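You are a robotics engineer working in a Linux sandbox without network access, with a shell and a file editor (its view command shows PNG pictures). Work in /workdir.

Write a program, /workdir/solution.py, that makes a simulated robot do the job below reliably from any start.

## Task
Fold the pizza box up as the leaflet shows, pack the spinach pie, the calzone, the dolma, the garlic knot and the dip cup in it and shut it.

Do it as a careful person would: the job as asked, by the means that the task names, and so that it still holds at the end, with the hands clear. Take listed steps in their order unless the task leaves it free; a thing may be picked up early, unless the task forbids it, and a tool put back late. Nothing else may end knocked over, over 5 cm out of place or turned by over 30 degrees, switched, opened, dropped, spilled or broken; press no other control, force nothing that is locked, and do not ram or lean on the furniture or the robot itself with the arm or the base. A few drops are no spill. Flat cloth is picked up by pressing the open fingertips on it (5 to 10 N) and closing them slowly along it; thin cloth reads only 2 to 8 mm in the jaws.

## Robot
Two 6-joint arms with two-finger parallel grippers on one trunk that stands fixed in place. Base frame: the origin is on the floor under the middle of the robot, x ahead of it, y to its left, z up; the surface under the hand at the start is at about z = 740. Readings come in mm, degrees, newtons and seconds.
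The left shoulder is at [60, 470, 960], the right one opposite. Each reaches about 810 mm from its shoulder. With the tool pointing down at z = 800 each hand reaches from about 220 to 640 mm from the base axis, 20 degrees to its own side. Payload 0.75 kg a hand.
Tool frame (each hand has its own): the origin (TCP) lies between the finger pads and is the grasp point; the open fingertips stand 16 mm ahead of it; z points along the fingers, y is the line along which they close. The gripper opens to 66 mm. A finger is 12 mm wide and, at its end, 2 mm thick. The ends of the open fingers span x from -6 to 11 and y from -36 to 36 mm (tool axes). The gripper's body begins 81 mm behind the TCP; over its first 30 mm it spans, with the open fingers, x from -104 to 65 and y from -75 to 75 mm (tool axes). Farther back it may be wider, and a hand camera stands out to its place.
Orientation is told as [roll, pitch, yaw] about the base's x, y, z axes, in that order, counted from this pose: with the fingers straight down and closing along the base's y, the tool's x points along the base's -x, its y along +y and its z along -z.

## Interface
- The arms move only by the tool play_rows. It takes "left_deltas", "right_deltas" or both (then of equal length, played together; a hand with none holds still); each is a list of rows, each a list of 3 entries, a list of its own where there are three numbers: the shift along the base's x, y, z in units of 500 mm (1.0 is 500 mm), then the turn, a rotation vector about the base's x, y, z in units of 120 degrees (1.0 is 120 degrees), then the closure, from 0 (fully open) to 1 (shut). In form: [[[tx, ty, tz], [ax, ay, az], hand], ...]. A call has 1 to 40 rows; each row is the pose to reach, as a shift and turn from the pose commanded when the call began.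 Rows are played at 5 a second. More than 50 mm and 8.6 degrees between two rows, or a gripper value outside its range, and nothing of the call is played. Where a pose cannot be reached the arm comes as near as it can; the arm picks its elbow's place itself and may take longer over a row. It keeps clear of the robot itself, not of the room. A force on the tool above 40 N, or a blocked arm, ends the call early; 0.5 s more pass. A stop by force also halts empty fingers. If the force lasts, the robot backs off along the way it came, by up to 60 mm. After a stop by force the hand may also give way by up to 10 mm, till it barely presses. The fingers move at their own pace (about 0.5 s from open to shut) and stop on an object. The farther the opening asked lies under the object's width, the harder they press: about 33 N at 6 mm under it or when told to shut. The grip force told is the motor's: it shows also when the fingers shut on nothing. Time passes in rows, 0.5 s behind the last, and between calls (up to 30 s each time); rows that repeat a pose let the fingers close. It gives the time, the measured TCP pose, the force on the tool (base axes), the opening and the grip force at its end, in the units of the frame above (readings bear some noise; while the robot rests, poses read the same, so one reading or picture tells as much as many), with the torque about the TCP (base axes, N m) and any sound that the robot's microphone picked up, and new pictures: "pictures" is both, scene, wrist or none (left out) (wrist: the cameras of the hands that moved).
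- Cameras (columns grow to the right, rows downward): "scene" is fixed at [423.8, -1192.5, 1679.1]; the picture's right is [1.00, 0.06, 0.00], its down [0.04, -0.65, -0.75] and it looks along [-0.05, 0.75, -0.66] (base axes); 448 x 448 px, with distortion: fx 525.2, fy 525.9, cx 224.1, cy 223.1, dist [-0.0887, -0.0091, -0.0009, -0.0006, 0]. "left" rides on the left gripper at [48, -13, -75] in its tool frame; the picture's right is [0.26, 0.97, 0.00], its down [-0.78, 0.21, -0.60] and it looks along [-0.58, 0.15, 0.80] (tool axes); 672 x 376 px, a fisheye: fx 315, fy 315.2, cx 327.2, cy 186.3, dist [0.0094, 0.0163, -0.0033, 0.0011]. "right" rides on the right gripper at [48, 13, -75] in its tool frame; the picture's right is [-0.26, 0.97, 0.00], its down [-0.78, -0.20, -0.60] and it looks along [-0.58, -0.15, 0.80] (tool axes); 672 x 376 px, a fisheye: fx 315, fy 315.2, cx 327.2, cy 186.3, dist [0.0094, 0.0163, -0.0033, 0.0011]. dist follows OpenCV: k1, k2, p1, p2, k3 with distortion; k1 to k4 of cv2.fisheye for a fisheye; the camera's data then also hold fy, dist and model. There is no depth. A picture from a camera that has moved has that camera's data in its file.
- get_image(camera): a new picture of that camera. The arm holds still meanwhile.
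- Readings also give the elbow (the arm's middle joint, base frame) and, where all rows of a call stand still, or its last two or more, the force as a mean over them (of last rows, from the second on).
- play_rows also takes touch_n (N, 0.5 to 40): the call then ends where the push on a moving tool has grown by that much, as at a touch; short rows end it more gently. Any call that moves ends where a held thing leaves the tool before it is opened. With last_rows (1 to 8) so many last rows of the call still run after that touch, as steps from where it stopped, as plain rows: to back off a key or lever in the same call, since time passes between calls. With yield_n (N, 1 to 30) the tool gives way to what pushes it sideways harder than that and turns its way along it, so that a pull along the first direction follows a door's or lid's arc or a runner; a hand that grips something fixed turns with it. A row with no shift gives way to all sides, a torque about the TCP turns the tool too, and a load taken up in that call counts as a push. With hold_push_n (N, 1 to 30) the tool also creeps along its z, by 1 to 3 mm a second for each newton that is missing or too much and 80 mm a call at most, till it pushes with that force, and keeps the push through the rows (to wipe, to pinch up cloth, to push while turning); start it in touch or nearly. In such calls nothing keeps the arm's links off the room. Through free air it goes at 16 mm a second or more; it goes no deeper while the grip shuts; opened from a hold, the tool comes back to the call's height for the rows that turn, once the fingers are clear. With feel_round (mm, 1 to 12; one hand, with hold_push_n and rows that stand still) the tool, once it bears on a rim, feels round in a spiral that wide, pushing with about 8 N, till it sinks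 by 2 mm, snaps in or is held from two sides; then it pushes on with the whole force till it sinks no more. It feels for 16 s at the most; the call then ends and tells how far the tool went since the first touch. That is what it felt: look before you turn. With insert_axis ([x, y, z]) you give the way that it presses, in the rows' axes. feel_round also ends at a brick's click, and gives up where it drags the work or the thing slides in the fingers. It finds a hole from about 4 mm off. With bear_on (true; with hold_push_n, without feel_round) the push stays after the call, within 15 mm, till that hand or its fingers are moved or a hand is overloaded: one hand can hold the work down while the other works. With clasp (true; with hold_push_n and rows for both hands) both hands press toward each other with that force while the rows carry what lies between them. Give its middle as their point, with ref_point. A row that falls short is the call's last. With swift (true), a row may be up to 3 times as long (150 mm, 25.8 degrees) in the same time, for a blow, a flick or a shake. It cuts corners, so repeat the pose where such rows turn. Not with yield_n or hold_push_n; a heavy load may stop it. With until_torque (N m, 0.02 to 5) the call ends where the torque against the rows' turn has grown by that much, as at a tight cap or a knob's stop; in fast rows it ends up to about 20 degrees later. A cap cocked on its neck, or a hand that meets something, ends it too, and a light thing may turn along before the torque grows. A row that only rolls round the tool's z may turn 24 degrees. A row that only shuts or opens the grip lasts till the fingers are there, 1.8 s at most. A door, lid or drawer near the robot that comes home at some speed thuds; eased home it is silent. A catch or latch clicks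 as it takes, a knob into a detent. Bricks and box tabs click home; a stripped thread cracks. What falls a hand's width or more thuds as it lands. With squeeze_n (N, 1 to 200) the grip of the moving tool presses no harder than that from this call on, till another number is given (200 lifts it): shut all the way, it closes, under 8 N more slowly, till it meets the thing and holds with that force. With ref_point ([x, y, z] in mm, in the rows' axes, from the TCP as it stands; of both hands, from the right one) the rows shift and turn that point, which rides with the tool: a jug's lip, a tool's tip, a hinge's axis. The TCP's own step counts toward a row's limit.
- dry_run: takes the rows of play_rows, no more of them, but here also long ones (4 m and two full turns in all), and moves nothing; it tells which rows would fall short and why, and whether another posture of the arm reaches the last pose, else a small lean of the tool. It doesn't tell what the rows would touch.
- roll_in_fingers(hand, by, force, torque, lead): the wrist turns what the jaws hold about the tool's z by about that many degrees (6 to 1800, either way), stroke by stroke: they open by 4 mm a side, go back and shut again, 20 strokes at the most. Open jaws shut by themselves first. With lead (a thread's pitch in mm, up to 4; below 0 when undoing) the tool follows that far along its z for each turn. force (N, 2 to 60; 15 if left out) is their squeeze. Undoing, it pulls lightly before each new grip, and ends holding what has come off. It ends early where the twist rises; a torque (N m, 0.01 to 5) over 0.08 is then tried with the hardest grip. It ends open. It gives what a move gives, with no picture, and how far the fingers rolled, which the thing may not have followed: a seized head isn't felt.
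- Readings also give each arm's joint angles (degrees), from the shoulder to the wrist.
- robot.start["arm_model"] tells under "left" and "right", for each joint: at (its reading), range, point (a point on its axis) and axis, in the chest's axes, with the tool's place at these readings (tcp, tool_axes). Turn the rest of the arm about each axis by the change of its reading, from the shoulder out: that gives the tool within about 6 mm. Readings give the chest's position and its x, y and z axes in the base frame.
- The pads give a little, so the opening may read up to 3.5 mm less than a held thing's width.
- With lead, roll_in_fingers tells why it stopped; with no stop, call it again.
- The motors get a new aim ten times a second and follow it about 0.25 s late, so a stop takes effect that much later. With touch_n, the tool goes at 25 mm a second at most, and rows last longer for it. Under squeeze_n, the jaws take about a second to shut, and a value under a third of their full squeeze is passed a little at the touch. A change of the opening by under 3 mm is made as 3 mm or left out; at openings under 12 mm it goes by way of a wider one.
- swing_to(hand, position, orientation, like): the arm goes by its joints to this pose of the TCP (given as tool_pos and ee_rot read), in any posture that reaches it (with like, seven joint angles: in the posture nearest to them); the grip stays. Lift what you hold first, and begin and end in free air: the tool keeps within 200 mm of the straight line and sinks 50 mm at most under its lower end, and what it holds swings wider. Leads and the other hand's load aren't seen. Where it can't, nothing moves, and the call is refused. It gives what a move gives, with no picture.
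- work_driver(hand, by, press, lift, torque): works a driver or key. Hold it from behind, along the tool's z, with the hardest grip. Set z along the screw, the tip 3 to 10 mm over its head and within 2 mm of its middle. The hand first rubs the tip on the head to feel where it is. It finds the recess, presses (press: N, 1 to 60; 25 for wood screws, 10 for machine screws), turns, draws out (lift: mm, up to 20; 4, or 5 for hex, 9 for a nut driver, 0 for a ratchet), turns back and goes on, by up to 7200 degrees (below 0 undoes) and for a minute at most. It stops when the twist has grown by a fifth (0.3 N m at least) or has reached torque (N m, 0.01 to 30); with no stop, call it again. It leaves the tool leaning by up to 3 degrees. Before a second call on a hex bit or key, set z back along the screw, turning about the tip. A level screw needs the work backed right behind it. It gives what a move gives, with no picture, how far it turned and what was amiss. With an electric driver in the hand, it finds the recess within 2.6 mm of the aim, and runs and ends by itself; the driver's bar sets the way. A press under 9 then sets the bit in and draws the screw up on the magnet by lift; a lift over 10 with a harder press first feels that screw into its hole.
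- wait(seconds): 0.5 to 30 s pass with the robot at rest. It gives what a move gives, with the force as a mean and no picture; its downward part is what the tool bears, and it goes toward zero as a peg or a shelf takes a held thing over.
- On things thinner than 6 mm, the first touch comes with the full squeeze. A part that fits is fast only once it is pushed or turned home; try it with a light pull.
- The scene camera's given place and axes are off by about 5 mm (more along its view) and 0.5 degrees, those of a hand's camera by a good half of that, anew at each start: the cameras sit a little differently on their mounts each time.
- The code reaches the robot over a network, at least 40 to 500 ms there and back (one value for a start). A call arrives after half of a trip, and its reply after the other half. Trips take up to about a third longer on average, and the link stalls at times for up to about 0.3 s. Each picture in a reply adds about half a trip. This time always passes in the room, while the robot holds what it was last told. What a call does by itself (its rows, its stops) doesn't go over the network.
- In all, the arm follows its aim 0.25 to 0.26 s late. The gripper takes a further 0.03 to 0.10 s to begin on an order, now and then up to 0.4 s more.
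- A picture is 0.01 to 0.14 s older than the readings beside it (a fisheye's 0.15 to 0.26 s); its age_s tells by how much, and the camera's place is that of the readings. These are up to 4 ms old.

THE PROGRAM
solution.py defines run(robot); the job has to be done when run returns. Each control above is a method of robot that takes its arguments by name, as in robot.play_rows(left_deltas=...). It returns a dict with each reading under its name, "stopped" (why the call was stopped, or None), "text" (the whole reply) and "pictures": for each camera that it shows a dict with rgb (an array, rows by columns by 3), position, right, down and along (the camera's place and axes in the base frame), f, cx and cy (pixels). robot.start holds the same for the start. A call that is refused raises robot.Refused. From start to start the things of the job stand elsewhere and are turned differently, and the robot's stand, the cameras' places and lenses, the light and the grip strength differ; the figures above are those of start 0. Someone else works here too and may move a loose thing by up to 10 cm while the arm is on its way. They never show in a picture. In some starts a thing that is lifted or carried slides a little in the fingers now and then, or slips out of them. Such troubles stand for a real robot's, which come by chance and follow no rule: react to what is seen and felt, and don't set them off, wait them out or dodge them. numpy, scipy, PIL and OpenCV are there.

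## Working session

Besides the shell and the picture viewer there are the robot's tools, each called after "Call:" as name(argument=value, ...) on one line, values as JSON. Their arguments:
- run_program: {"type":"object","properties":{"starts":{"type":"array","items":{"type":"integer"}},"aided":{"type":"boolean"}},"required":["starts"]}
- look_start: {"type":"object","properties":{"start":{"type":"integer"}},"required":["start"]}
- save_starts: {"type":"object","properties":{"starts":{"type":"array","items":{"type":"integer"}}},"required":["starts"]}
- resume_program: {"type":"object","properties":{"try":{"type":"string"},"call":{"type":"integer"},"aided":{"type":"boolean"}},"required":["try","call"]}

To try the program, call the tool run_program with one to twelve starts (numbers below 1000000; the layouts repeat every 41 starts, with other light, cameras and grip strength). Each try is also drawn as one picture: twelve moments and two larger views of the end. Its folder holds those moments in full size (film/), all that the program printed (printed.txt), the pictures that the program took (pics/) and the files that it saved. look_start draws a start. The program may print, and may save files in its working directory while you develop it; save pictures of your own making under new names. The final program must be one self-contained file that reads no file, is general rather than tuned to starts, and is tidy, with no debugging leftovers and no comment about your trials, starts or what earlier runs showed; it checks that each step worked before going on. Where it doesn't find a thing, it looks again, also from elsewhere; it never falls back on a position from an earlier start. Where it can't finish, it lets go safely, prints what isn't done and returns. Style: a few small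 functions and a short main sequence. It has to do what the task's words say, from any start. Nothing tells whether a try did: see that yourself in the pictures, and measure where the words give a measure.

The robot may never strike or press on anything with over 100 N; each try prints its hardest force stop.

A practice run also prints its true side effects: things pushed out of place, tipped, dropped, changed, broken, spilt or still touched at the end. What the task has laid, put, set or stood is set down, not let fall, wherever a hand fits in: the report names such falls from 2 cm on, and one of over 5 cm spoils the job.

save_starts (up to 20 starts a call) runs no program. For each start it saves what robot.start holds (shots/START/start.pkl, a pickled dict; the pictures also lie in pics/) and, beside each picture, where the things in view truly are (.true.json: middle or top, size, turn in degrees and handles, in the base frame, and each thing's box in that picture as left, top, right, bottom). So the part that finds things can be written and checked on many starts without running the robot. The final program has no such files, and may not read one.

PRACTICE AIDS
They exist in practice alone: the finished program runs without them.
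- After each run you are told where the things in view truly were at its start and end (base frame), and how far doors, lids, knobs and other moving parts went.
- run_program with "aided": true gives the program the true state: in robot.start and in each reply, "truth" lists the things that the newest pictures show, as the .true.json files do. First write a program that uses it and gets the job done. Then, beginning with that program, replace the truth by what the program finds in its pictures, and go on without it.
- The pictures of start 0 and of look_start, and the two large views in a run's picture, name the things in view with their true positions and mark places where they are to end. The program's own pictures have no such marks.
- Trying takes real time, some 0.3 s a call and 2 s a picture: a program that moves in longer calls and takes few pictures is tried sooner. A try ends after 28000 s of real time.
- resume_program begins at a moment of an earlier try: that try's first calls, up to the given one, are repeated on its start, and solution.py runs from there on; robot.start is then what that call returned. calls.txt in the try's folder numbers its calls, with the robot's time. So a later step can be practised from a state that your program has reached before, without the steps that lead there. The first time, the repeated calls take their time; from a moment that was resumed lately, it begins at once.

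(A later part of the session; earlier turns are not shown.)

```bash
cd /workdir; cat src/j_fold.py; cat dev/mk.sh; cat dev/raise.py
```

```text
# ---------------------------------------------------------------- sliding the box

# Where the middle of the box is brought to, so that the arms reach the work. It stays `apron` from the table's near
# edge, as a fingertip has to stand beside the panel that it lifts; further out, it goes `toward` the arm that holds it.
Place = namedtuple('Place', 'x y apron toward', defaults=(50, 0))
OUTER, OUTER_FOR_LID = Place(400, 135, 160, -1), Place(400, 135, 146, 1)
INNER, CENTRAL = Place(355, 135), Place(396, 30)
CLOSELY, ROUGHLY = (7, 15, 2.5), (9, 20, 3.5)    # how near to such a place will do, in x, y and yaw
LOST_MOTION = 8    # by this much the box stays behind the fingers that drag it


def pose_at(job, place):
    shift = max(job.edge + place.apron - place.x, 0)
    return np.array([place.x + shift, place.y + shift * place.toward, 0])


def come_down(job, hands, arm, way):
    """Travel to a waypoint at the box, making sure from above that the box is still there."""
    high = np.array([*way.tip[:2], 80])
    hands.travel(arm, Way(high, hands.leaned(arm, high, way.R), way.opening))
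    job.confirm_box()
    hands.move(arm, way)


def press(job, hands, arm, x, y, R, force, opening=0):
    """Set the fingertips on the card and bear on it."""
    R = hands.leaned(arm, np.array([x, y, 4]), R)
    come_down(job, hands, arm, Way([x, y, 20], R, opening))
    hands.move(arm, Way([x, y, 9], R), Way([x, y, 4], R, None, -force * Z), step=5, hold=2)
    job.confirm_box()


def pinch_wall(job, hands, arm, grip):
    """Take hold of the finished front wall."""
    come_down(job, hands, arm, Way(grip.tip + 30 * Z, grip.R, 30))
    job.confirm_box()
    hands.move(arm, Way(grip.tip, grip.R), step=10, hold=1)
    hands.move(arm, Way(grip.tip, grip.R, 0), hold=4, squeeze_n=200)
    if not 5 < arm.width < 16:
        raise Trouble('the front wall is not between the fingers')


def riding(pose, point):
    """Where a point of the box is when that lies at a pose."""
    return np.array([*pose[:2], 0]) + turn(pose[2] * Z) @ point


def drag_by_card(job, arm, poses, ys):
    """Bear on the flat card at the handiest spot; gives the waypoints that slide it through the poses, and let go."""
    hands, room, R, options = job.table, Room(job), hand(-90 * arm.side, 0, 10 * arm.side), []
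    for x, y in product((0, 35, -35, 70, -70), ys):
        tips = [riding(pose, [x, y, 4]) for pose in poses]
        tips.append(tips[-1] + unit(tips[-1] - tips[0]) * min(LOST_MOTION, np.linalg.norm(tips[-1] - tips[0])))
        ways = [Way(tip, hands.leaned(arm, tip, R), 0) for tip in tips]
        lean = max(angle_between(way.R, R) for way in ways)
        cramped = max(20 - room.around(hand_points(ways[0])), 0)
        options.append((lean + abs(x) / 10 + abs(y - ys[0]) / 10 + 3 * cramped, ways))
    ways = min(options, key=lambda option: option[0])[1]
    press(job, hands, arm, *ways[0].tip[:2], ways[0].R, 10)
    slide = [b._replace(force=3.5 * unit(b.tip - a.tip) - 10 * Z) for a, b in zip(ways, ways[1:])]
    return slide, [ways[-1]._replace(force=-2 * Z)] * 3 + [above(ways[-1], 25)]


def drag_by_wall(job, arm, poses):
    """The same with a grip on the front wall, for when foods lie on the floor."""
    for lean in (0, -10, 10, -20, -30, -40):
        ways = [Way(riding(pose, [0, 93.2, 36]), turn(pose[2] * Z) @ hand(0, lean), 0) for pose in poses]
        if all(arm.solve(way.tip + 30 * Z, way.R)[1] > 2 for way in ways):
            break
    pinch_wall(job, job.table, arm, ways[0])
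    slide = [b._replace(force=2 * unit(b.tip - a.tip) - 2 * Z) for a, b in zip(ways, ways[1:])]
    return slide + slide[-1:], [ways[-1]._replace(opening=20)] * 3 + [above(ways[-1], 30)]


def drag(job, place):
    """Slide the box to a place and square it, with one hand at its front and one on its lid."""
    poses = np.linspace(job.box.pose, pose_at(job, place), 9)
    if job.contents():
        front = drag_by_wall(job, job.front, poses)
    else:
        front = drag_by_card(job, job.front, poses, (50, 20, 75))
    rear = drag_by_card(job, job.rear, poses, (-230, -270, -300))
    moved = deepcopy(job.box)
    moved.pose = poses[-1]
    job.move_box(moved)
    job.table.move_both({job.front: front[0], job.rear: rear[0]}, step=8, hold=2)
    job.table.move_both({job.front: front[1], job.rear: rear[1]})


def bring(job, place, near=CLOSELY):
    """Have the box lie square at a place, with nothing in the way."""
    for _ in range(4):
        clear_table(job)
        if (abs(job.box.pose - pose_at(job, place)) < near).all():
            return
        drag(job, place)
        job.locate()


# ---------------------------------------------------------------- folding

# worker: 1 for the front arm; hold: where the other hand bears down (x, y, yaw, lean, opening); spot: where along
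# the crease it works; length: of the panel; moment (N mm) that bends the crease; push against the edge that lets
# the finger lift it; uplift: the share of that push with which the finger is held up, as an arm sinks when it pushes
# away from itself; bend: how far the panel is bent over so as to spring back to `rest`; least: the angle that will do.
Fold = namedtuple('Fold', 'place worker hold spot length moment push uplift bend rest least', defaults=[None] * 3)
FOLDS = {
    'near side': Fold(OUTER, 1, (25, -30, 90, -33, OPEN), 5, 49.2, 250, 14, .15, 151, 90, 86),
    'far side': Fold(INNER, 1, (-25, -30, 90, -33, OPEN), 5, 49.2, 250, 14, 0, 151, 90, 86),
    'inner wall': Fold(INNER, 1, (0, -45, -90, -25, 0), 0, 45.7, 230, 14, 0),
    'far wing': Fold(INNER, -1, (-35, -230, -90, 33, 56), -255, 39.5, 230, 16, .05, 156, 95, 87),
    'flap': Fold(INNER, -1, (0, -190, -90, 28, 56), 0, 40, 220, 16, .1, 98, 62, 48),
    'near wing': Fold(OUTER_FOR_LID, -1, (27, -230, -90, 35, 50), -255, 39.5, 230, 16, .25, 156, 95, 87)}
SPRING_BACK = .65    # the share of a further bend that stays


class Crease:
    """Folds one panel up from the table with one fingertip, while the other hand holds the box down."""

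    RAISING = (0, 0, 6, 14, 23), (32, 38)    # the angles by which the edge is raised: as far as needed, and further

    def __init__(self, job, name):
        self.job, self.hands, self.fold, self.out = job, job.hands, FOLDS[name], PANELS[name].out
        self.worker, self.holder = job.arms[::self.fold.worker]
        self.sideways = abs(self.out[0]) * self.fold.worker * Y    # along the crease, away from the other hand
        self.root = self.out * (self.out @ PANELS[name].hinge) + self.fold.spot * abs(np.cross(Z, self.out))
        self.length, self.lift = self.fold.length, self.fold.moment / self.fold.length

    def axes(self, outward, sideways=0):
        return hand(-90 * abs(self.out[0]), *(outward * self.out + sideways * self.sideways)[:2])

    def way(self, r, z, R, opening, force=NONE):
        return by_finger(self.root + r * self.out + z * Z, R, self.out, opening, force)

    def force(self, angle, inward, onward):
        (c, s), uplift = cos_sin(angle), self.fold.uplift * min(angle / 16, 1)
        return onward * (c * Z - s * self.out) - inward * (c * self.out + (s - uplift) * Z)

    def on_edge(self, angle):
        """The fingertip against the panel's edge, lifting it."""
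        force = self.force(angle, self.fold.push, min(angle / 16, 1) * self.lift)
        return self.way(*(self.length * np.array(cos_sin(angle))), self.axes(8), 58, force)

    def on_face(self, angle, opening, r, share=1):
        """The fingertip on the panel's outer face, bending it further."""
        c, s = cos_sin(angle)
        onward = self.lift * (.9 + angle / 300) + np.clip((angle - 130) / 2, 0, 8 * (self.length > 45))
        force = share * self.force(angle, 0, onward)
        return self.way(r * c + 1.5 * s, r * s + 1.5 - 1.5 * c, self.axes(11, 12), opening, force)

    def move(self, *ways, **options):
        self.hands.move_against(self.worker, self.holder, *ways, **options)

    def slipped(self, by=20):
        return self.hands.miss(self.worker) @ self.out < -by

    def hold_down(self):
        x, y, yaw, lean, opening = self.fold.hold
        press(self.job, self.hands, self.holder, x, y, hand(yaw, 0, lean), 20, opening)

    def seat(self, R, opening, r, uplift=0):
        """Set the finger on the table, push it against the panel's edge, and take that as the true place."""
        height = np.clip(self.hands.goal(self.worker).tip[2], 20, 85)
        self.hands.travel(self.worker, self.way(self.length + 6, 20, R, opening), height=height)
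        self.move(self.way(self.length + 6, 8, R, opening), step=8)
        self.move(self.way(self.length + 6, 0, R, opening, -7 * Z), step=3, hold=1)
        self.move(self.way(r, 0, R, opening, self.fold.push * (uplift * Z - self.out) - 4.5 * Z), hold=2)
        if not self.slipped(11):
            self.root = self.root + np.clip(self.hands.miss(self.worker), -6, 6)

    def raise_edge(self):
        """Lift the edge by friction, far enough for a fingertip to get under it; anew if the finger slips off early."""
        for _ in range(3):
            self.seat(self.axes(8), 58, self.length)
            for angles in self.RAISING:
                if held := not self.slipped():
                    self.move(*map(self.on_edge, angles), step=12, hold=1)
            self.move(self.way(self.length + 9, .7 * angles[-1], self.axes(8), 58), step=8)
            if held:
                return
        raise Trouble('the finger slips off the edge')

    def sweep(self, bend):
        """Get under the raised edge and carry the panel over."""
        R, L, ways = self.axes(11, 12), self.length, []
        self.root = self.root + self.sideways * (30 if L > 45 else 10)
        self.seat(R, 60, L - 1, self.fold.uplift)
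        for a in (10, 15, *range(20, 90, 10)):
            c, s = cos_sin(a)
            force = self.force(a, self.fold.push * np.clip((70 - a) / 45, 0, 1), self.lift * (.9 + a / 300))
            ways.append(self.way(L * c + 1.5 * s - 1, np.clip(L * s - 7 - a / 15, 0, L - 16), R, 60, force))
        ways += [self.on_face(a, 20 if a > 90 else 40, L - 16) for a in (*np.arange(90, bend, 10), bend)]
        self.bend_over(ways, bend)

    def press_over(self, angle, bend):
        """Bend a panel that already stands, with shut fingers."""
        r = self.length - 14
        self.root = self.root + self.sideways * (30 if self.length > 45 else 0)
        self.hands.travel(self.worker, self.way(self.length + 6, r * cos_sin(angle)[1] - 5, self.axes(11, 12), 0))
        self.bend_over([self.on_face(a, 0, r, np.clip((a - angle + 10) / 40, 0, 1))
                        for a in (*np.arange(angle, bend, 10), bend)], bend)

    def bend_over(self, ways, bend):
        """Bend, give the crease time to set, and let it come back gently."""
        self.move(*ways, step=6, hold=1)
        self.hands.wait(15)
        back = [way._replace(force=.3 * way.force) for way in ways[::-1][:max(1, int(bend - 95) // 10)]]
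        self.move(*back, self.way(0, self.length + 25, ways[-1].R, ways[-1].opening), step=8)


def ears_of(name):
    return [ear for ear in CREASES if 'ear' in ear.split() and PANELS[ear].parent == name]


def fold_up(job, name):
    """Fold a side, a wing or the flap up, by the strokes that its present angle calls for."""
    fold = FOLDS[name]
    bring(job, fold.place)
    crease, angle = Crease(job, name), job.box.angle[name]
    bend, short = job.bent.get(name, fold.bend), fold.rest - angle
    if name in job.bent and short < 15:
        bend = min(bend + short / SPRING_BACK, 166)
    crease.hold_down()
    if angle < 8:
        crease.raise_edge()
    if angle < 45:
        crease.sweep(bend)
    else:
        crease.press_over(angle, bend)
    job.bent[name], job.box.angle[name] = bend, fold.rest
    job.box.angle.update(dict.fromkeys(ears_of(name), -35))    # bent over, a side pushes its ears outward


def fold_ear(job, name):
    """Pinch an ear of a standing side and swing it into the box."""
    bring(job, INNER)
    hands, arm = job.hands, job.front
    sx, sy = np.sign(PANELS[name].hinge[:2])
    height, start, bend, rest = 35, max(job.box.angle[name], -30), (148 if sy > 0 else 158), (88 if sy > 0 else 94)
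    root = np.array([sx * (92 + height * cos_sin(job.box.angle[PANELS[name].parent])[0]), sy * 93.3, height])

    def way(angle, opening, rise=0):
        tip = root + turn(sx * sy * angle * Z) @ [0, sy * 39, rise]
        return Way(tip, hands.leaned(arm, tip, hand(sx * sy * (max(angle, -10) - 90))), opening)

    press(job, hands, job.rear, 0, -40 if sy > 0 else -235, hand(-90, 0, -30), 15)
    hands.travel(arm, way(start, 53, 35))
    hands.move(arm, way(start, 53), way(start + 3, 33), way(start + 6, 16), step=10, hold=1)
    hands.move(arm, way(start + 10, 0), hold=4, squeeze_n=15)
    if arm.width > 1:
        hands.move(arm, *[way(a, 0) for a in (*np.arange(start + 20, bend, 15), bend)], hold=2)
        hands.wait(12)
        if arm.width > 1:
            job.felt.add(name)
        hands.move(arm, way(120, 0), way(100, 0), way(rest, 0))
        job.box.angle[name] = rest
    tip, R = hands.goal(arm)[:2]
    hands.move(arm, *[Way(tip, R, 16)] * 3, Way(tip + 45 * Z, hands.leaned(arm, tip + 45 * Z, R)), squeeze_n=200)


FRONT, TABS = ('front wall', 'wall top', 'inner wall'), 2


def on_inner_wall(wall, top, inner, r):
    """A point on the inner wall's outer face at these crease angles, the wall's direction and its normal."""
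    def heading(angle):
        return np.array([0, *cos_sin(angle)])

    total = wall + top + inner
    point = np.array([0, 96.6, 1.5]) + 48.9 * heading(wall) + 6.8 * heading(wall + top) + r * heading(total)
    return point + 1.5 * heading(total - 90), heading(total), heading(total + 90)


class FrontCreases(Crease):
    """The inner wall's edge, which hangs on three creases that all give as it is raised.

    The middle one has to take the bend. A push along the panel works against that, so it is eased as the edge rises.
    """

    RAISING = (0, 4, 9, 16, 24, 32, 40), (48, 58, 68)

    def on_edge(self, angle):
        inner = min(.42 * angle, 14)
        point, along, normal = on_inner_wall(.4 * inner, angle - 1.4 * inner, inner, self.length)
        force = min(angle / 32, 1) * self.lift * normal - np.clip(1.3 - angle / 55, .55, 1) * self.fold.push * along
        return self.way(point[1] - PANELS['inner wall'].hinge[1], point[2] - .5, self.axes(8), 58, force)


def push(wall, top, inner, r, lean, force, opening=0, behind=None, drop=0):
    """One finger on the inner wall, r from its crease; the other may back the front wall at y = `behind`."""
    point, _, normal = on_inner_wall(wall, top, inner, r)
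    point = point + [0, 2 * (wall + top + inner < 150), -drop]
    if behind:
        opening = min((behind - point[1]) / cos_sin(lean)[0], 64)
    return by_finger(point, hand(0, 0, lean), -Y, opening, force * normal)


def stand_front(hands, arm):
    """Get under the raised edge and stand the front wall up."""
    hands.move(arm, *[Way([0, y, z], hand(0, 0, 32), 0) for y, z in ((212, 25), (210, .5), (196, .5))], step=8)
    hands.move(arm, *[push(*angles, 46, 32, 2.5, drop=12)
                      for angles in ((2, 17, 3), (12, 24, 6), (25, 28, 10), (42, 30, 12))], step=6)
    hands.move(arm, push(55, 32, 12, 34, 30, 3, 20), push(70, 36, 12, 34, 30, 3, 40), push(83, 42, 12, 34, 30, 3, 60),
               step=6, hold=1)
    hands.move(arm, push(87, 55, 13, 34, 28, 3.5, 57), push(87, 66, 14, 34, 26, 3.5, behind=109),
               push(88, 78, 14, 36, 24, 4.5, behind=104), step=4, hold=1)


def stand_front_again(hands, arm):
    """A wall that has sprung back from a roll would buckle under one finger, so the other carries it up."""
    ways = [push(wall, 70, 15, 27, 120 - wall, 3, 39) for wall in (55, 65, 75, 86)]
    hands.travel(arm, Way(ways[0].tip + 50 * Y, ways[0].R, 39), height=120)
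    hands.move(arm, *ways, push(88, 78, 14, 36, 24, 4.5, behind=101), step=4, hold=1)


def roll_front(job, creases):
    """Roll the inner wall over the ears, by the strokes that the creases' present angles call for."""
    hands, arm, angles = creases.hands, job.front, [job.box.angle[name] for name in FRONT]
    if sum(angles) > 215:
        return come_down(job, hands, arm, by_finger([0, 72, 10], hand(0), -Y, 40))
    stand = stand_front_again if sum(angles[1:]) > 45 else stand_front
    if on_inner_wall(*angles, 46)[0][2] < 12:
        creases.raise_edge()
    elif stand is stand_front:
        hands.travel(arm, Way([0, 215, 40], hand(0, 0, 32), 0))
    job.box.angle.update(dict.fromkeys(FRONT, 90))
    stand(hands, arm)
    hands.move(arm, *[push(88, *row, 4.5, behind=99) for row in ((90, 16, 38, 20), (94, 30, 41, 12), (94, 45, 42, 6),
                                                                 (95, 62, 43, 4))], step=4, hold=1)
    hands.move(arm, by_finger([0, 72, 4], hand(0, 0, 4), -Y, 27, -7 * Z), step=3, hold=2)


def lock_front(hands, arm):
    """Squeeze the double wall and rock it till its tabs click into the floor."""
    R = hand(0, 0, -4)
    hands.move(arm, by_finger([0, 72, 4], R, -Y, 28), step=3, hold=1)
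    hands.move(arm, *[by_finger([0, y, 4], R, -Y, 101 - y, 2 * Y) for y in (78, 84)], Way([0, 95, 4], R, 0, -4 * Z),
               step=2, hold=3)
    for lean in (-10, 8, -10, 8, -10):
        hands.move(arm, Way([0, 94, 5], hand(0, 0, lean), 0, -10 * Z), twist=3, hold=2)
        if lean < 0 and hands.job.clicks >= TABS:
            break
    hands.move(arm, Way([0, 93.2, 10], hand(0), 26), Way([0, 93.2, 75], hand(0)))


def fold_front(job):
    """Stand the front wall up, roll its inner wall over the ears and lock that by its tabs."""
    bring(job, INNER)
    creases = FrontCreases(job, 'inner wall')
    creases.hold_down()
    try:
        roll_front(job, creases)
        lock_front(creases.hands, job.front)
    finally:
        if job.clicks >= TABS:
            job.felt.update(FRONT)
            job.box.angle.update(dict.fromkeys(FRONT, 90))


def press_front(job):
    """Press the locked front wall home from above."""
    bring(job, INNER, ROUGHLY)
    hands, arm, R = job.hands, job.front, hand(60)
    come_down(job, hands, arm, Way([0, 91, 62], R, 0))
    hands.move(arm, Way([0, 91, 53], R))
    hands.move(arm, Way([0, 91, 52], R, 0, -22 * Z), hold=3)
    hands.move(arm, Way([0, 92, 52], R), Way([0, 92, 80], R))
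    job.pressed = True


#!/bin/sh
cd /workdir; cat src/[a-y]_*.py dev/wrap.py dev/m.py > solution.py; echo "$1" >> solution.py
def stages():
    def act(job):
        bring(job, INNER); c = FrontCreases(job, 'inner wall'); c.hold_down(); c.raise_edge(); job.robot.get_image(camera='scene')
        say('RAISED', [round(job.robot.fresh.get('pizza box ' + n, {}).get('now', -99)) for n in FRONT], [l.split('e[')[1].split(']')[0] for l in LOG if ' F ' in l][-4:-1]); raise SystemExit
    def m(job): bring(job, INNER); job.locate(poses=CLOSE, learn=True); job.measured = True
    return [[Step('m', m, lambda job: job.measured, [])], [Step('raise', act, lambda job: False, [])]]
_run = run
def run(robot):
    with suppress(SystemExit): _run(robot)
```

```bash
cd /workdir; cat dev/wrap.py; cat dev/m.py; cat src/l_main.py src/z_run.py; cat dev/fw.sh dev/sm.sh; cat dev/ends.py
```

```text
# ================================================================ DEV WRAPPER
import pickle, sys, types, time, traceback
np.set_printoptions(suppress=True, precision=1, linewidth=200)
OUT = []
def say(*a): OUT.append(' '.join(str(x) for x in a).replace('. ', ' ').replace('  ', ' ').replace('  ', ' '))
_sol = sys.modules['sol'] = types.ModuleType('sol')
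for _n, _c in list(globals().items()):
    if isinstance(_c, type) and _c.__module__ == Trouble.__module__ and _c is not Trouble: _c.__module__ = 'sol'; setattr(_sol, _n, _c)
def _pack(p): return dict(p, rgb=cv2.imencode('.png', p['rgb'])[1])
def _unpack(p): return dict(p, rgb=cv2.imdecode(p['rgb'], 1))
def _vget(v): return dict(picture=_pack(v.picture), carrier=v.carrier, q=v.q, mount=v.mount, slip=v.slip, eye=v.eye, axes=v.axes)
def _vset(v, d): v.__dict__.update(d); v.picture = _unpack(v.picture); v.classify()
View.__getstate__ = _vget; View.__setstate__ = _vset
class Tape:
    def __init__(s, robot, n=0): s.r = robot; s.start = robot.start; s.n = n; s.t = []; s.Refused = robot.Refused; s.truth = {}; s.see(robot.start)
    def see(s, r):
        s.fresh = {t['name']: t for t in r.get('truth', [])}; s.truth.update(s.fresh)
    def __reduce__(s): return (list, ())
    def __getattr__(s, n):
        def f(**k):
            r = getattr(s.r, n)(**k); s.n += 1; s.see(r)
            s.t.append((s.n, n, {a: b for a, b in r.items() if a != 'pictures'}))
            if r.get('stopped'): say(s.n, 'STOP', r['stopped'][:110])
            for l in r['text'].split('\n'):
                if 'out of reach' in l or 'short' in l: say(s.n, 'SHORT', l[:200])
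            return r
        return f
RESUME = None
def truthbox(T, m=1):
    A = []; B = []
    if 'pizza box' in T: A.append(0j); B.append(complex(*T['pizza box']['centre'][:2]))
    for k, v in {'front wall': 96.6j, 'back wall': -96.7j, 'left side': 91.5, 'right side': -91.5}.items():
        if 'pizza box ' + k in T: A.append(v); B.append(complex(*T['pizza box ' + k]['pivot'][:2]))
    if len(A) < 2: return None
    A = np.array(A); B = np.array(B); z = ((B - B.mean()) * np.conj(A - A.mean())).sum(); z /= abs(z); c = B.mean() - z * A.mean()
    yaw = np.degrees(np.angle(z)); b = Box(c.real, m * c.imag, yaw if m > 0 else (360 - yaw) % 360 - 180)
    for n in CREASES:
        k = n.replace('far', 'left' if m > 0 else 'right').replace('near', 'right' if m > 0 else 'left').replace('wing', 'lid wing').replace('flap', 'lid flap')
        b.angle[n] = T.get('pizza box ' + k, {}).get('now', np.nan)
    return b
def abbr(n): return ''.join(w[0] for w in n.split()) if ' ' in n and n not in ('far wing', 'near wing') else {'far wing': 'Fwg', 'near wing': 'Nwg'}.get(n, n)
def spy(owner, name, after):
    f = getattr(owner, name) if owner else globals()[name]
    def g(*a, **k):
        r = f(*a, **k); after(r, *a, **k); return r
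    setattr(owner, name, g) if owner else globals().__setitem__(name, g)
def _pics(job, *a, **k): job.robot.truth = {}; return _p(job, *a, **k)
_p = Job.pictures; Job.pictures = _pics
def _fit(job, views, changed=(), yaws=(), learn=False):
    t = job.robot; pickle.dump((job, views, changed, yaws, t.truth), open('fit%03d.pkl' % t.n, 'wb')) if not len(yaws) or not job.foods else 0
    r = _f(job, views, changed, yaws, learn); tb = truthbox(t.truth, job.mirror); b = job.box
    say(t.n, 'fit' if r else 'NOFIT', *Q, b.pose.round(), (b.pose - tb.pose).round(1) if tb else '',
        *['%s=%.0f/%.0f' % (abbr(n), a, tb.angle[n] if tb else np.nan) for n, a in b.angle.items() if n in changed or tb and abs(a - tb.angle[n]) > 4])
    return r
_f = Job.fit_box; Job.fit_box = _fit
JOB = []; Q = [0, 0]
spy(Gauge, 'fit', lambda r, g, box, views, *a: Q.__setitem__(slice(0, 2), [int(r[0].sum()), '%.3f' % misfit(box, views)]))
spy(Job, '__init__', lambda r, job, *a: JOB.append(job))
def _close(r, name, views, box, known, spot, radius, step=1.):
    if step != 1: return
    job = JOB[-1]; t = job.robot; pose, score = r; T = t.fresh.get(name)
    pickle.dump((job, name, views, spot, t.truth), open('food%03d.pkl' % t.n, 'wb'))
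    say(t.n, 'see', name[:5], pose.round(), '%.2f' % score, 'd=%.0f' % np.linalg.norm(pose[:2] - spot[:2]), T and (pose[:2] - np.array(T['centre'][:2]) * [1, job.mirror]).round(), T and (T['tilt'] or ''))
spy(None, 'examine', _close)
def _seek(views, box, known, ground):
    t = JOB[-1].robot; pickle.dump((JOB[-1], views, t.truth), open('seek%03d.pkl' % t.n, 'wb')); return _ff(views, box, known, ground)
_ff = find_foods; find_foods = _seek
spy(None, 'carry', lambda r, job, name, plan: say(job.robot.n, 'carry' if r else 'CARRYFAIL', name[:5], plan.arm.name[0], 'cost %.0f' % plan.cost, plan.target.pose.round(), 'w', plan.arm.width))
spy(Job, 'seek_foods', lambda r, job, names, *a: say(job.robot.n, 'seek', *[(n[:4], *map(int, job.foods[n])) for n in names]))
spy(Crease, 'slipped', lambda r, c, *a: r and say(c.hands.robot.n, 'SLIP', c.hands.miss(c.worker).round()))
spy(Hands, 'anchor', lambda r, h, a: say(h.robot.n, 'anchor', a.name, h.miss(a).round()))
_mf = misfit
def misfit(box, views):
    r = _mf(box, views)
    if len(views) == 1: MF.append(round(r, 3))
    return r
MF = []
TRACE = ()
_mb = Hands.move_both
def _traced(hands, plans, **k):
    if not any(f.name in TRACE for f in traceback.extract_stack()) or any(f.name in ('travel', 'locate') for f in traceback.extract_stack()): r = _mb(hands, plans, **k); _mv(r, hands, plans); return r
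    ways = list(zip(*plans.values())); heard = ''
    for i, w in enumerate(ways):
        r = _mb(hands, {a: [x] for a, x in zip(plans, w)}, **dict(k, pictures=CAMS, hold=k.get('hold', 0) if i == len(ways) - 1 else 0)); _mv(r, hands, plans)
    return r
CAMS = 'scene'
def _mv(r, hands, plans, **k):
    t = hands.robot
    for a in plans: LOG.append('%d %s %s e%s F%s w%.1f %s' % (t.n, 'FK'[a.side < 0], hands.goal(a).tip.round(), hands.miss(a).round(1), hands.goal(a).force.round(), a.width, r.get('heard') or ''))
    tb = t.fresh and [(abbr(n[10:]), round(x['now'])) for n, x in t.fresh.items() if abs(x.get('now', 0)) > 2]
    if tb:
        B, L = t.truth.get('pizza box'), t.fresh.get('pizza box lid'); w = ''
        if B and L: w = 'W=%.0f' % np.degrees(np.arctan2(L['pivot'][2] - B['centre'][2], np.hypot(*(np.array(L['pivot']) - B['centre'])[:2]) - 96.7))
        LOG.append('      ' + ' '.join('%s=%d' % x for x in sorted(tb)) + ' ' + w + ' ' + str([t.fresh.get('pizza box', {}).get(k, '') for k in ('centre', 'tilt')]))
LOG = []; Hands.move_both = _traced
STAGE = [0]
def _att(job, step):
    t = job.robot; pickle.dump((job, t.n, STAGE[0]), open('stage%03d.pkl' % t.n, 'wb')); say(t.n, '==', step.what); _a(job, step)
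_a = attempt; attempt = _att
DROPS = {}; NOW = [None]
_c = carry
def carry(job, name, plan):
    NOW[0] = name if STAGE[0] == 5 else None
    return _c(job, name, plan)
_tr = Hands.travel
def _travel(hands, arm, way, *on, height=85, **k):
    if k.get('carrying') and DROPS.get(NOW[0]):
        x, y = DROPS[NOW[0]].pop(0); job = JOB[-1]
        _tr(hands, arm, way._replace(tip=np.r_[riding(job.box.pose, [x, y, 0])[:2], way.tip[2]]), height=height, **k)
        hands.move(arm, hands.goal(arm)._replace(opening=arm.width + 7), hold=2)
        hands.move(arm, hands.goal(arm)._replace(opening=0), hold=6)
        t = job.robot; T = t.fresh.get(NOW[0]); say(t.n, 'DROPPED', NOW[0], T and ((np.array(T['centre']) * [1, job.mirror, 1] - TABLE - job.box.frame()[0]).round(), T['tilt'], T['yaw']))
        raise Trouble('test drop')
    return _tr(hands, arm, way, *on, height=height, **k)
Hands.travel = _travel
def print(*a): say('PRINT', *a)
def run(robot):
    t = Tape(robot); first = 0; t0 = time.time()
    try:
        if RESUME:
            job, t.n, first = pickle.load(open('/workdir/runs/%s/stage%03d.pkl' % RESUME, 'rb')); job.robot = t; JOB.append(job); job.backdrop = Backdrop(job.ground); job.drawn = set(); job.pressed = first > 3
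        else: job = survey(t, t.start)
        say('edge', job.edge)
        for STAGE[0], stage in list(enumerate(stages()))[first:globals().get('LAST')]:
            achieve(job, stage, globals().get('TRIES', 5))
        for arm in job.arms: job.stand(job.table, arm, ASIDE)
        say('DONE')
    except Trouble as e: say('GAVE UP', e)
    except Exception: say(traceback.format_exc())
    finally:
        say('MF', len(MF), *sorted(MF)[-4:]); say(t.n, 'calls', round(time.time() - t0), 's real')
        open('out.txt', 'w').write('\n'.join(OUT) + '\n'); open('log.txt', 'w').write('\n'.join(LOG).replace('. ', ' ').replace('  ', ' ').replace('  ', ' ') + '\n'); pickle.dump(t.t, open('tape.pkl', 'wb'))
# ---------------------------------------------------------------- the job

# what: for the report; act: does it; done: tells whether it is done; moves: the creases that it may change.
Step = namedtuple('Step', 'what act done moves')


def stages():
    """The leaflet's steps in their order, in groups that are checked together."""
    def standing(name):
        return Step(f'fold the {name} up', lambda job: fold_up(job, name),
                    lambda job: job.box.angle[name] >= FOLDS[name].least, [name, *ears_of(name)])

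    def ear(name):
        return Step(f'fold the {name} in', lambda job: fold_ear(job, name),
                    lambda job: name in job.felt and job.box.angle[name] > 60, [name])

    def food(name):
        return Step(f'pack the {name}', lambda job: pack(job, name), lambda job: packed(job, name), [])

    return [[Step('bring the blank within reach', measure_arms, lambda job: job.measured, [])],
            [standing('near side'), standing('far side')],
            [ear('near back ear'), ear('far back ear'), ear('near front ear'), ear('far front ear')],
            [Step('roll the front wall in', fold_front, lambda job: job.felt.issuperset(FRONT), FRONT),
             Step('press the front wall home', press_front, lambda job: job.pressed, FRONT)],
            [standing('far wing'), standing('flap'), standing('near wing')],
            [food(name) for name in SLOTS],
            [Step('shut the lid', shut, lambda job: lid_angle(job) > 174, ['back wall', 'lid', 'flap'])]]


def measure_arms(job):
    """Lay the blank at the work place and look at it from the postures that the work needs."""
    bring(job, OUTER)
    job.locate(poses=CLOSE, learn=True)
    job.measured = True


def attempt(job, step):
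    """Do a step and look at what has come of it."""
    try:
        step.act(job)
    except Trouble as trouble:
        print(f'{step.what}: {trouble}')
        let_go(job)
    try:
        job.locate(step.moves)
    except Trouble:
        let_go(job)
        job.locate(step.moves)


def achieve(job, stage, tries=5):
    """Do the first step that is not done and look at the result, till all of the stage is done."""
    tried = []
    while step := next((step for step in stage if not step.done(job)), None):
        if tried.count(step) == tries:
            raise Trouble(f'could not {step.what} in {tries} tries')
        tried.append(step)
        attempt(job, step)


def let_go(job):
    """Open the fingers a little and draw both hands back along themselves."""
    for arm in job.arms:
        tip, R = arm.goal
        if tip[2] < 80:
            clear = job.table.held_back(arm, tip - 45 * R[:, 2], R, np.inf)
            with suppress(Trouble):
                job.table.move(arm, Way(tip, R, arm.width + 8), Way(tip, R), clear, step=8, squeeze_n=200)


def stand_clear(job):
    try:
        let_go(job)
        for arm in job.arms:
            job.stand(job.table, arm, ASIDE)
    except (Trouble, job.robot.Refused) as trouble:
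        print(f'The hands could not be drawn back fully: {trouble}.')


def run(robot):
    job, left = None, stages()
    try:
        job = survey(robot, robot.start)
        while left:
            achieve(job, left[0])
            del left[0]
    except (Trouble, robot.Refused) as trouble:
        print(f'Stopped: {trouble}.')
        print('Not done:', ', '.join(step.what for stage in left for step in stage if not (job and step.done(job))))
    if job:
        stand_clear(job)
cut -c1-150 /workdir/runs/$1_*/out.txt | grep -v "^MF\|^edge"; python3 - $1 <<'Q'
import re,glob,sys
for f in sorted(glob.glob('/workdir/runs/%s_*/log.txt'%sys.argv[1])):
  L=open(f).read().split('\n'); last=None; out=[]
  for k,l in enumerate(L):
    if re.match(r'\d+ F',l): last=l
    elif l.startswith(' ') and last and not re.search('w6[56]',last):
        d=dict(re.findall(r'(fw|wt|iw)=(-?\d+)',l)); p=re.findall(r'\[(.*?)\]',last)
        if d: out.append('(%s)%s/%s/%s'%(','.join(p[0].replace('.','').split()[1:]),d.get('fw','-'),d.get('wt','-'),d.get('iw','-')))
        last=None
  print(f[14:-8],*out)
Q
#!/bin/sh
# short summary of a batch: only the unusual lines
python3 - "$@" <<'P'
import glob,re,sys,os
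for d in sorted(glob.glob('/workdir/runs/%s_*'%sys.argv[1]),key=lambda d:int(d.split('start')[-1])):
    if not os.path.exists(d+'/out.txt'): print(d,'no out'); continue
    L=open(d+'/out.txt').read().split('\n'); print('##',os.path.basename(d),[l for l in L if 'calls' in l or l[:2]=='MF']); last=None; nfit=0; seen=set()
    for i,l in enumerate(L):
        if ' == ' in l:
            w=l.split('== ')[1]
            if w in seen: print('  ',L[i-1][:130]); print('  AGAIN',l)
            seen.add(w); last=l; nfit=0
        elif re.search('SLIP|STOP|SHORT|PRINT|GAVE|NOFIT|CARRYFAIL|Error|File',l): print('  ',l[:150],'<',(last or '')[:34])
        elif ' seek ' in l and last: print('  ',L[i-1][:90],'->',l[:90])
        elif ' fit ' in l:
            nfit+=1
            if nfit==5: print('   many fits',last,l[:60])
P
import sys,glob,cv2,numpy as np,os
rows=[]
for d in sorted(glob.glob('/workdir/runs/%s_*'%sys.argv[1]),key=lambda d:int(d.split('start')[-1])):
    P=sorted(glob.glob(d+'/pics/*.png'),key=lambda p:int(os.path.basename(p).split('_')[0]))
    W=[p for p in P if 'scene' not in p]
    # last two wrist pictures: after shutting; the two before them: before shutting
    ims=[cv2.resize(cv2.imread(p),(400,224),interpolation=cv2.INTER_AREA) for p in (W[-4],W[-2])]
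    cv2.putText(ims[0],d.split('_')[-1],(5,20),0,.6,(0,0,255),2); rows.append(np.hstack(ims))
if len(rows)%2: rows.append(rows[0]*0)
cv2.imwrite('/workdir/dev/v.png',np.vstack([np.hstack(rows[i:i+2]) for i in range(0,len(rows),2)]))
```

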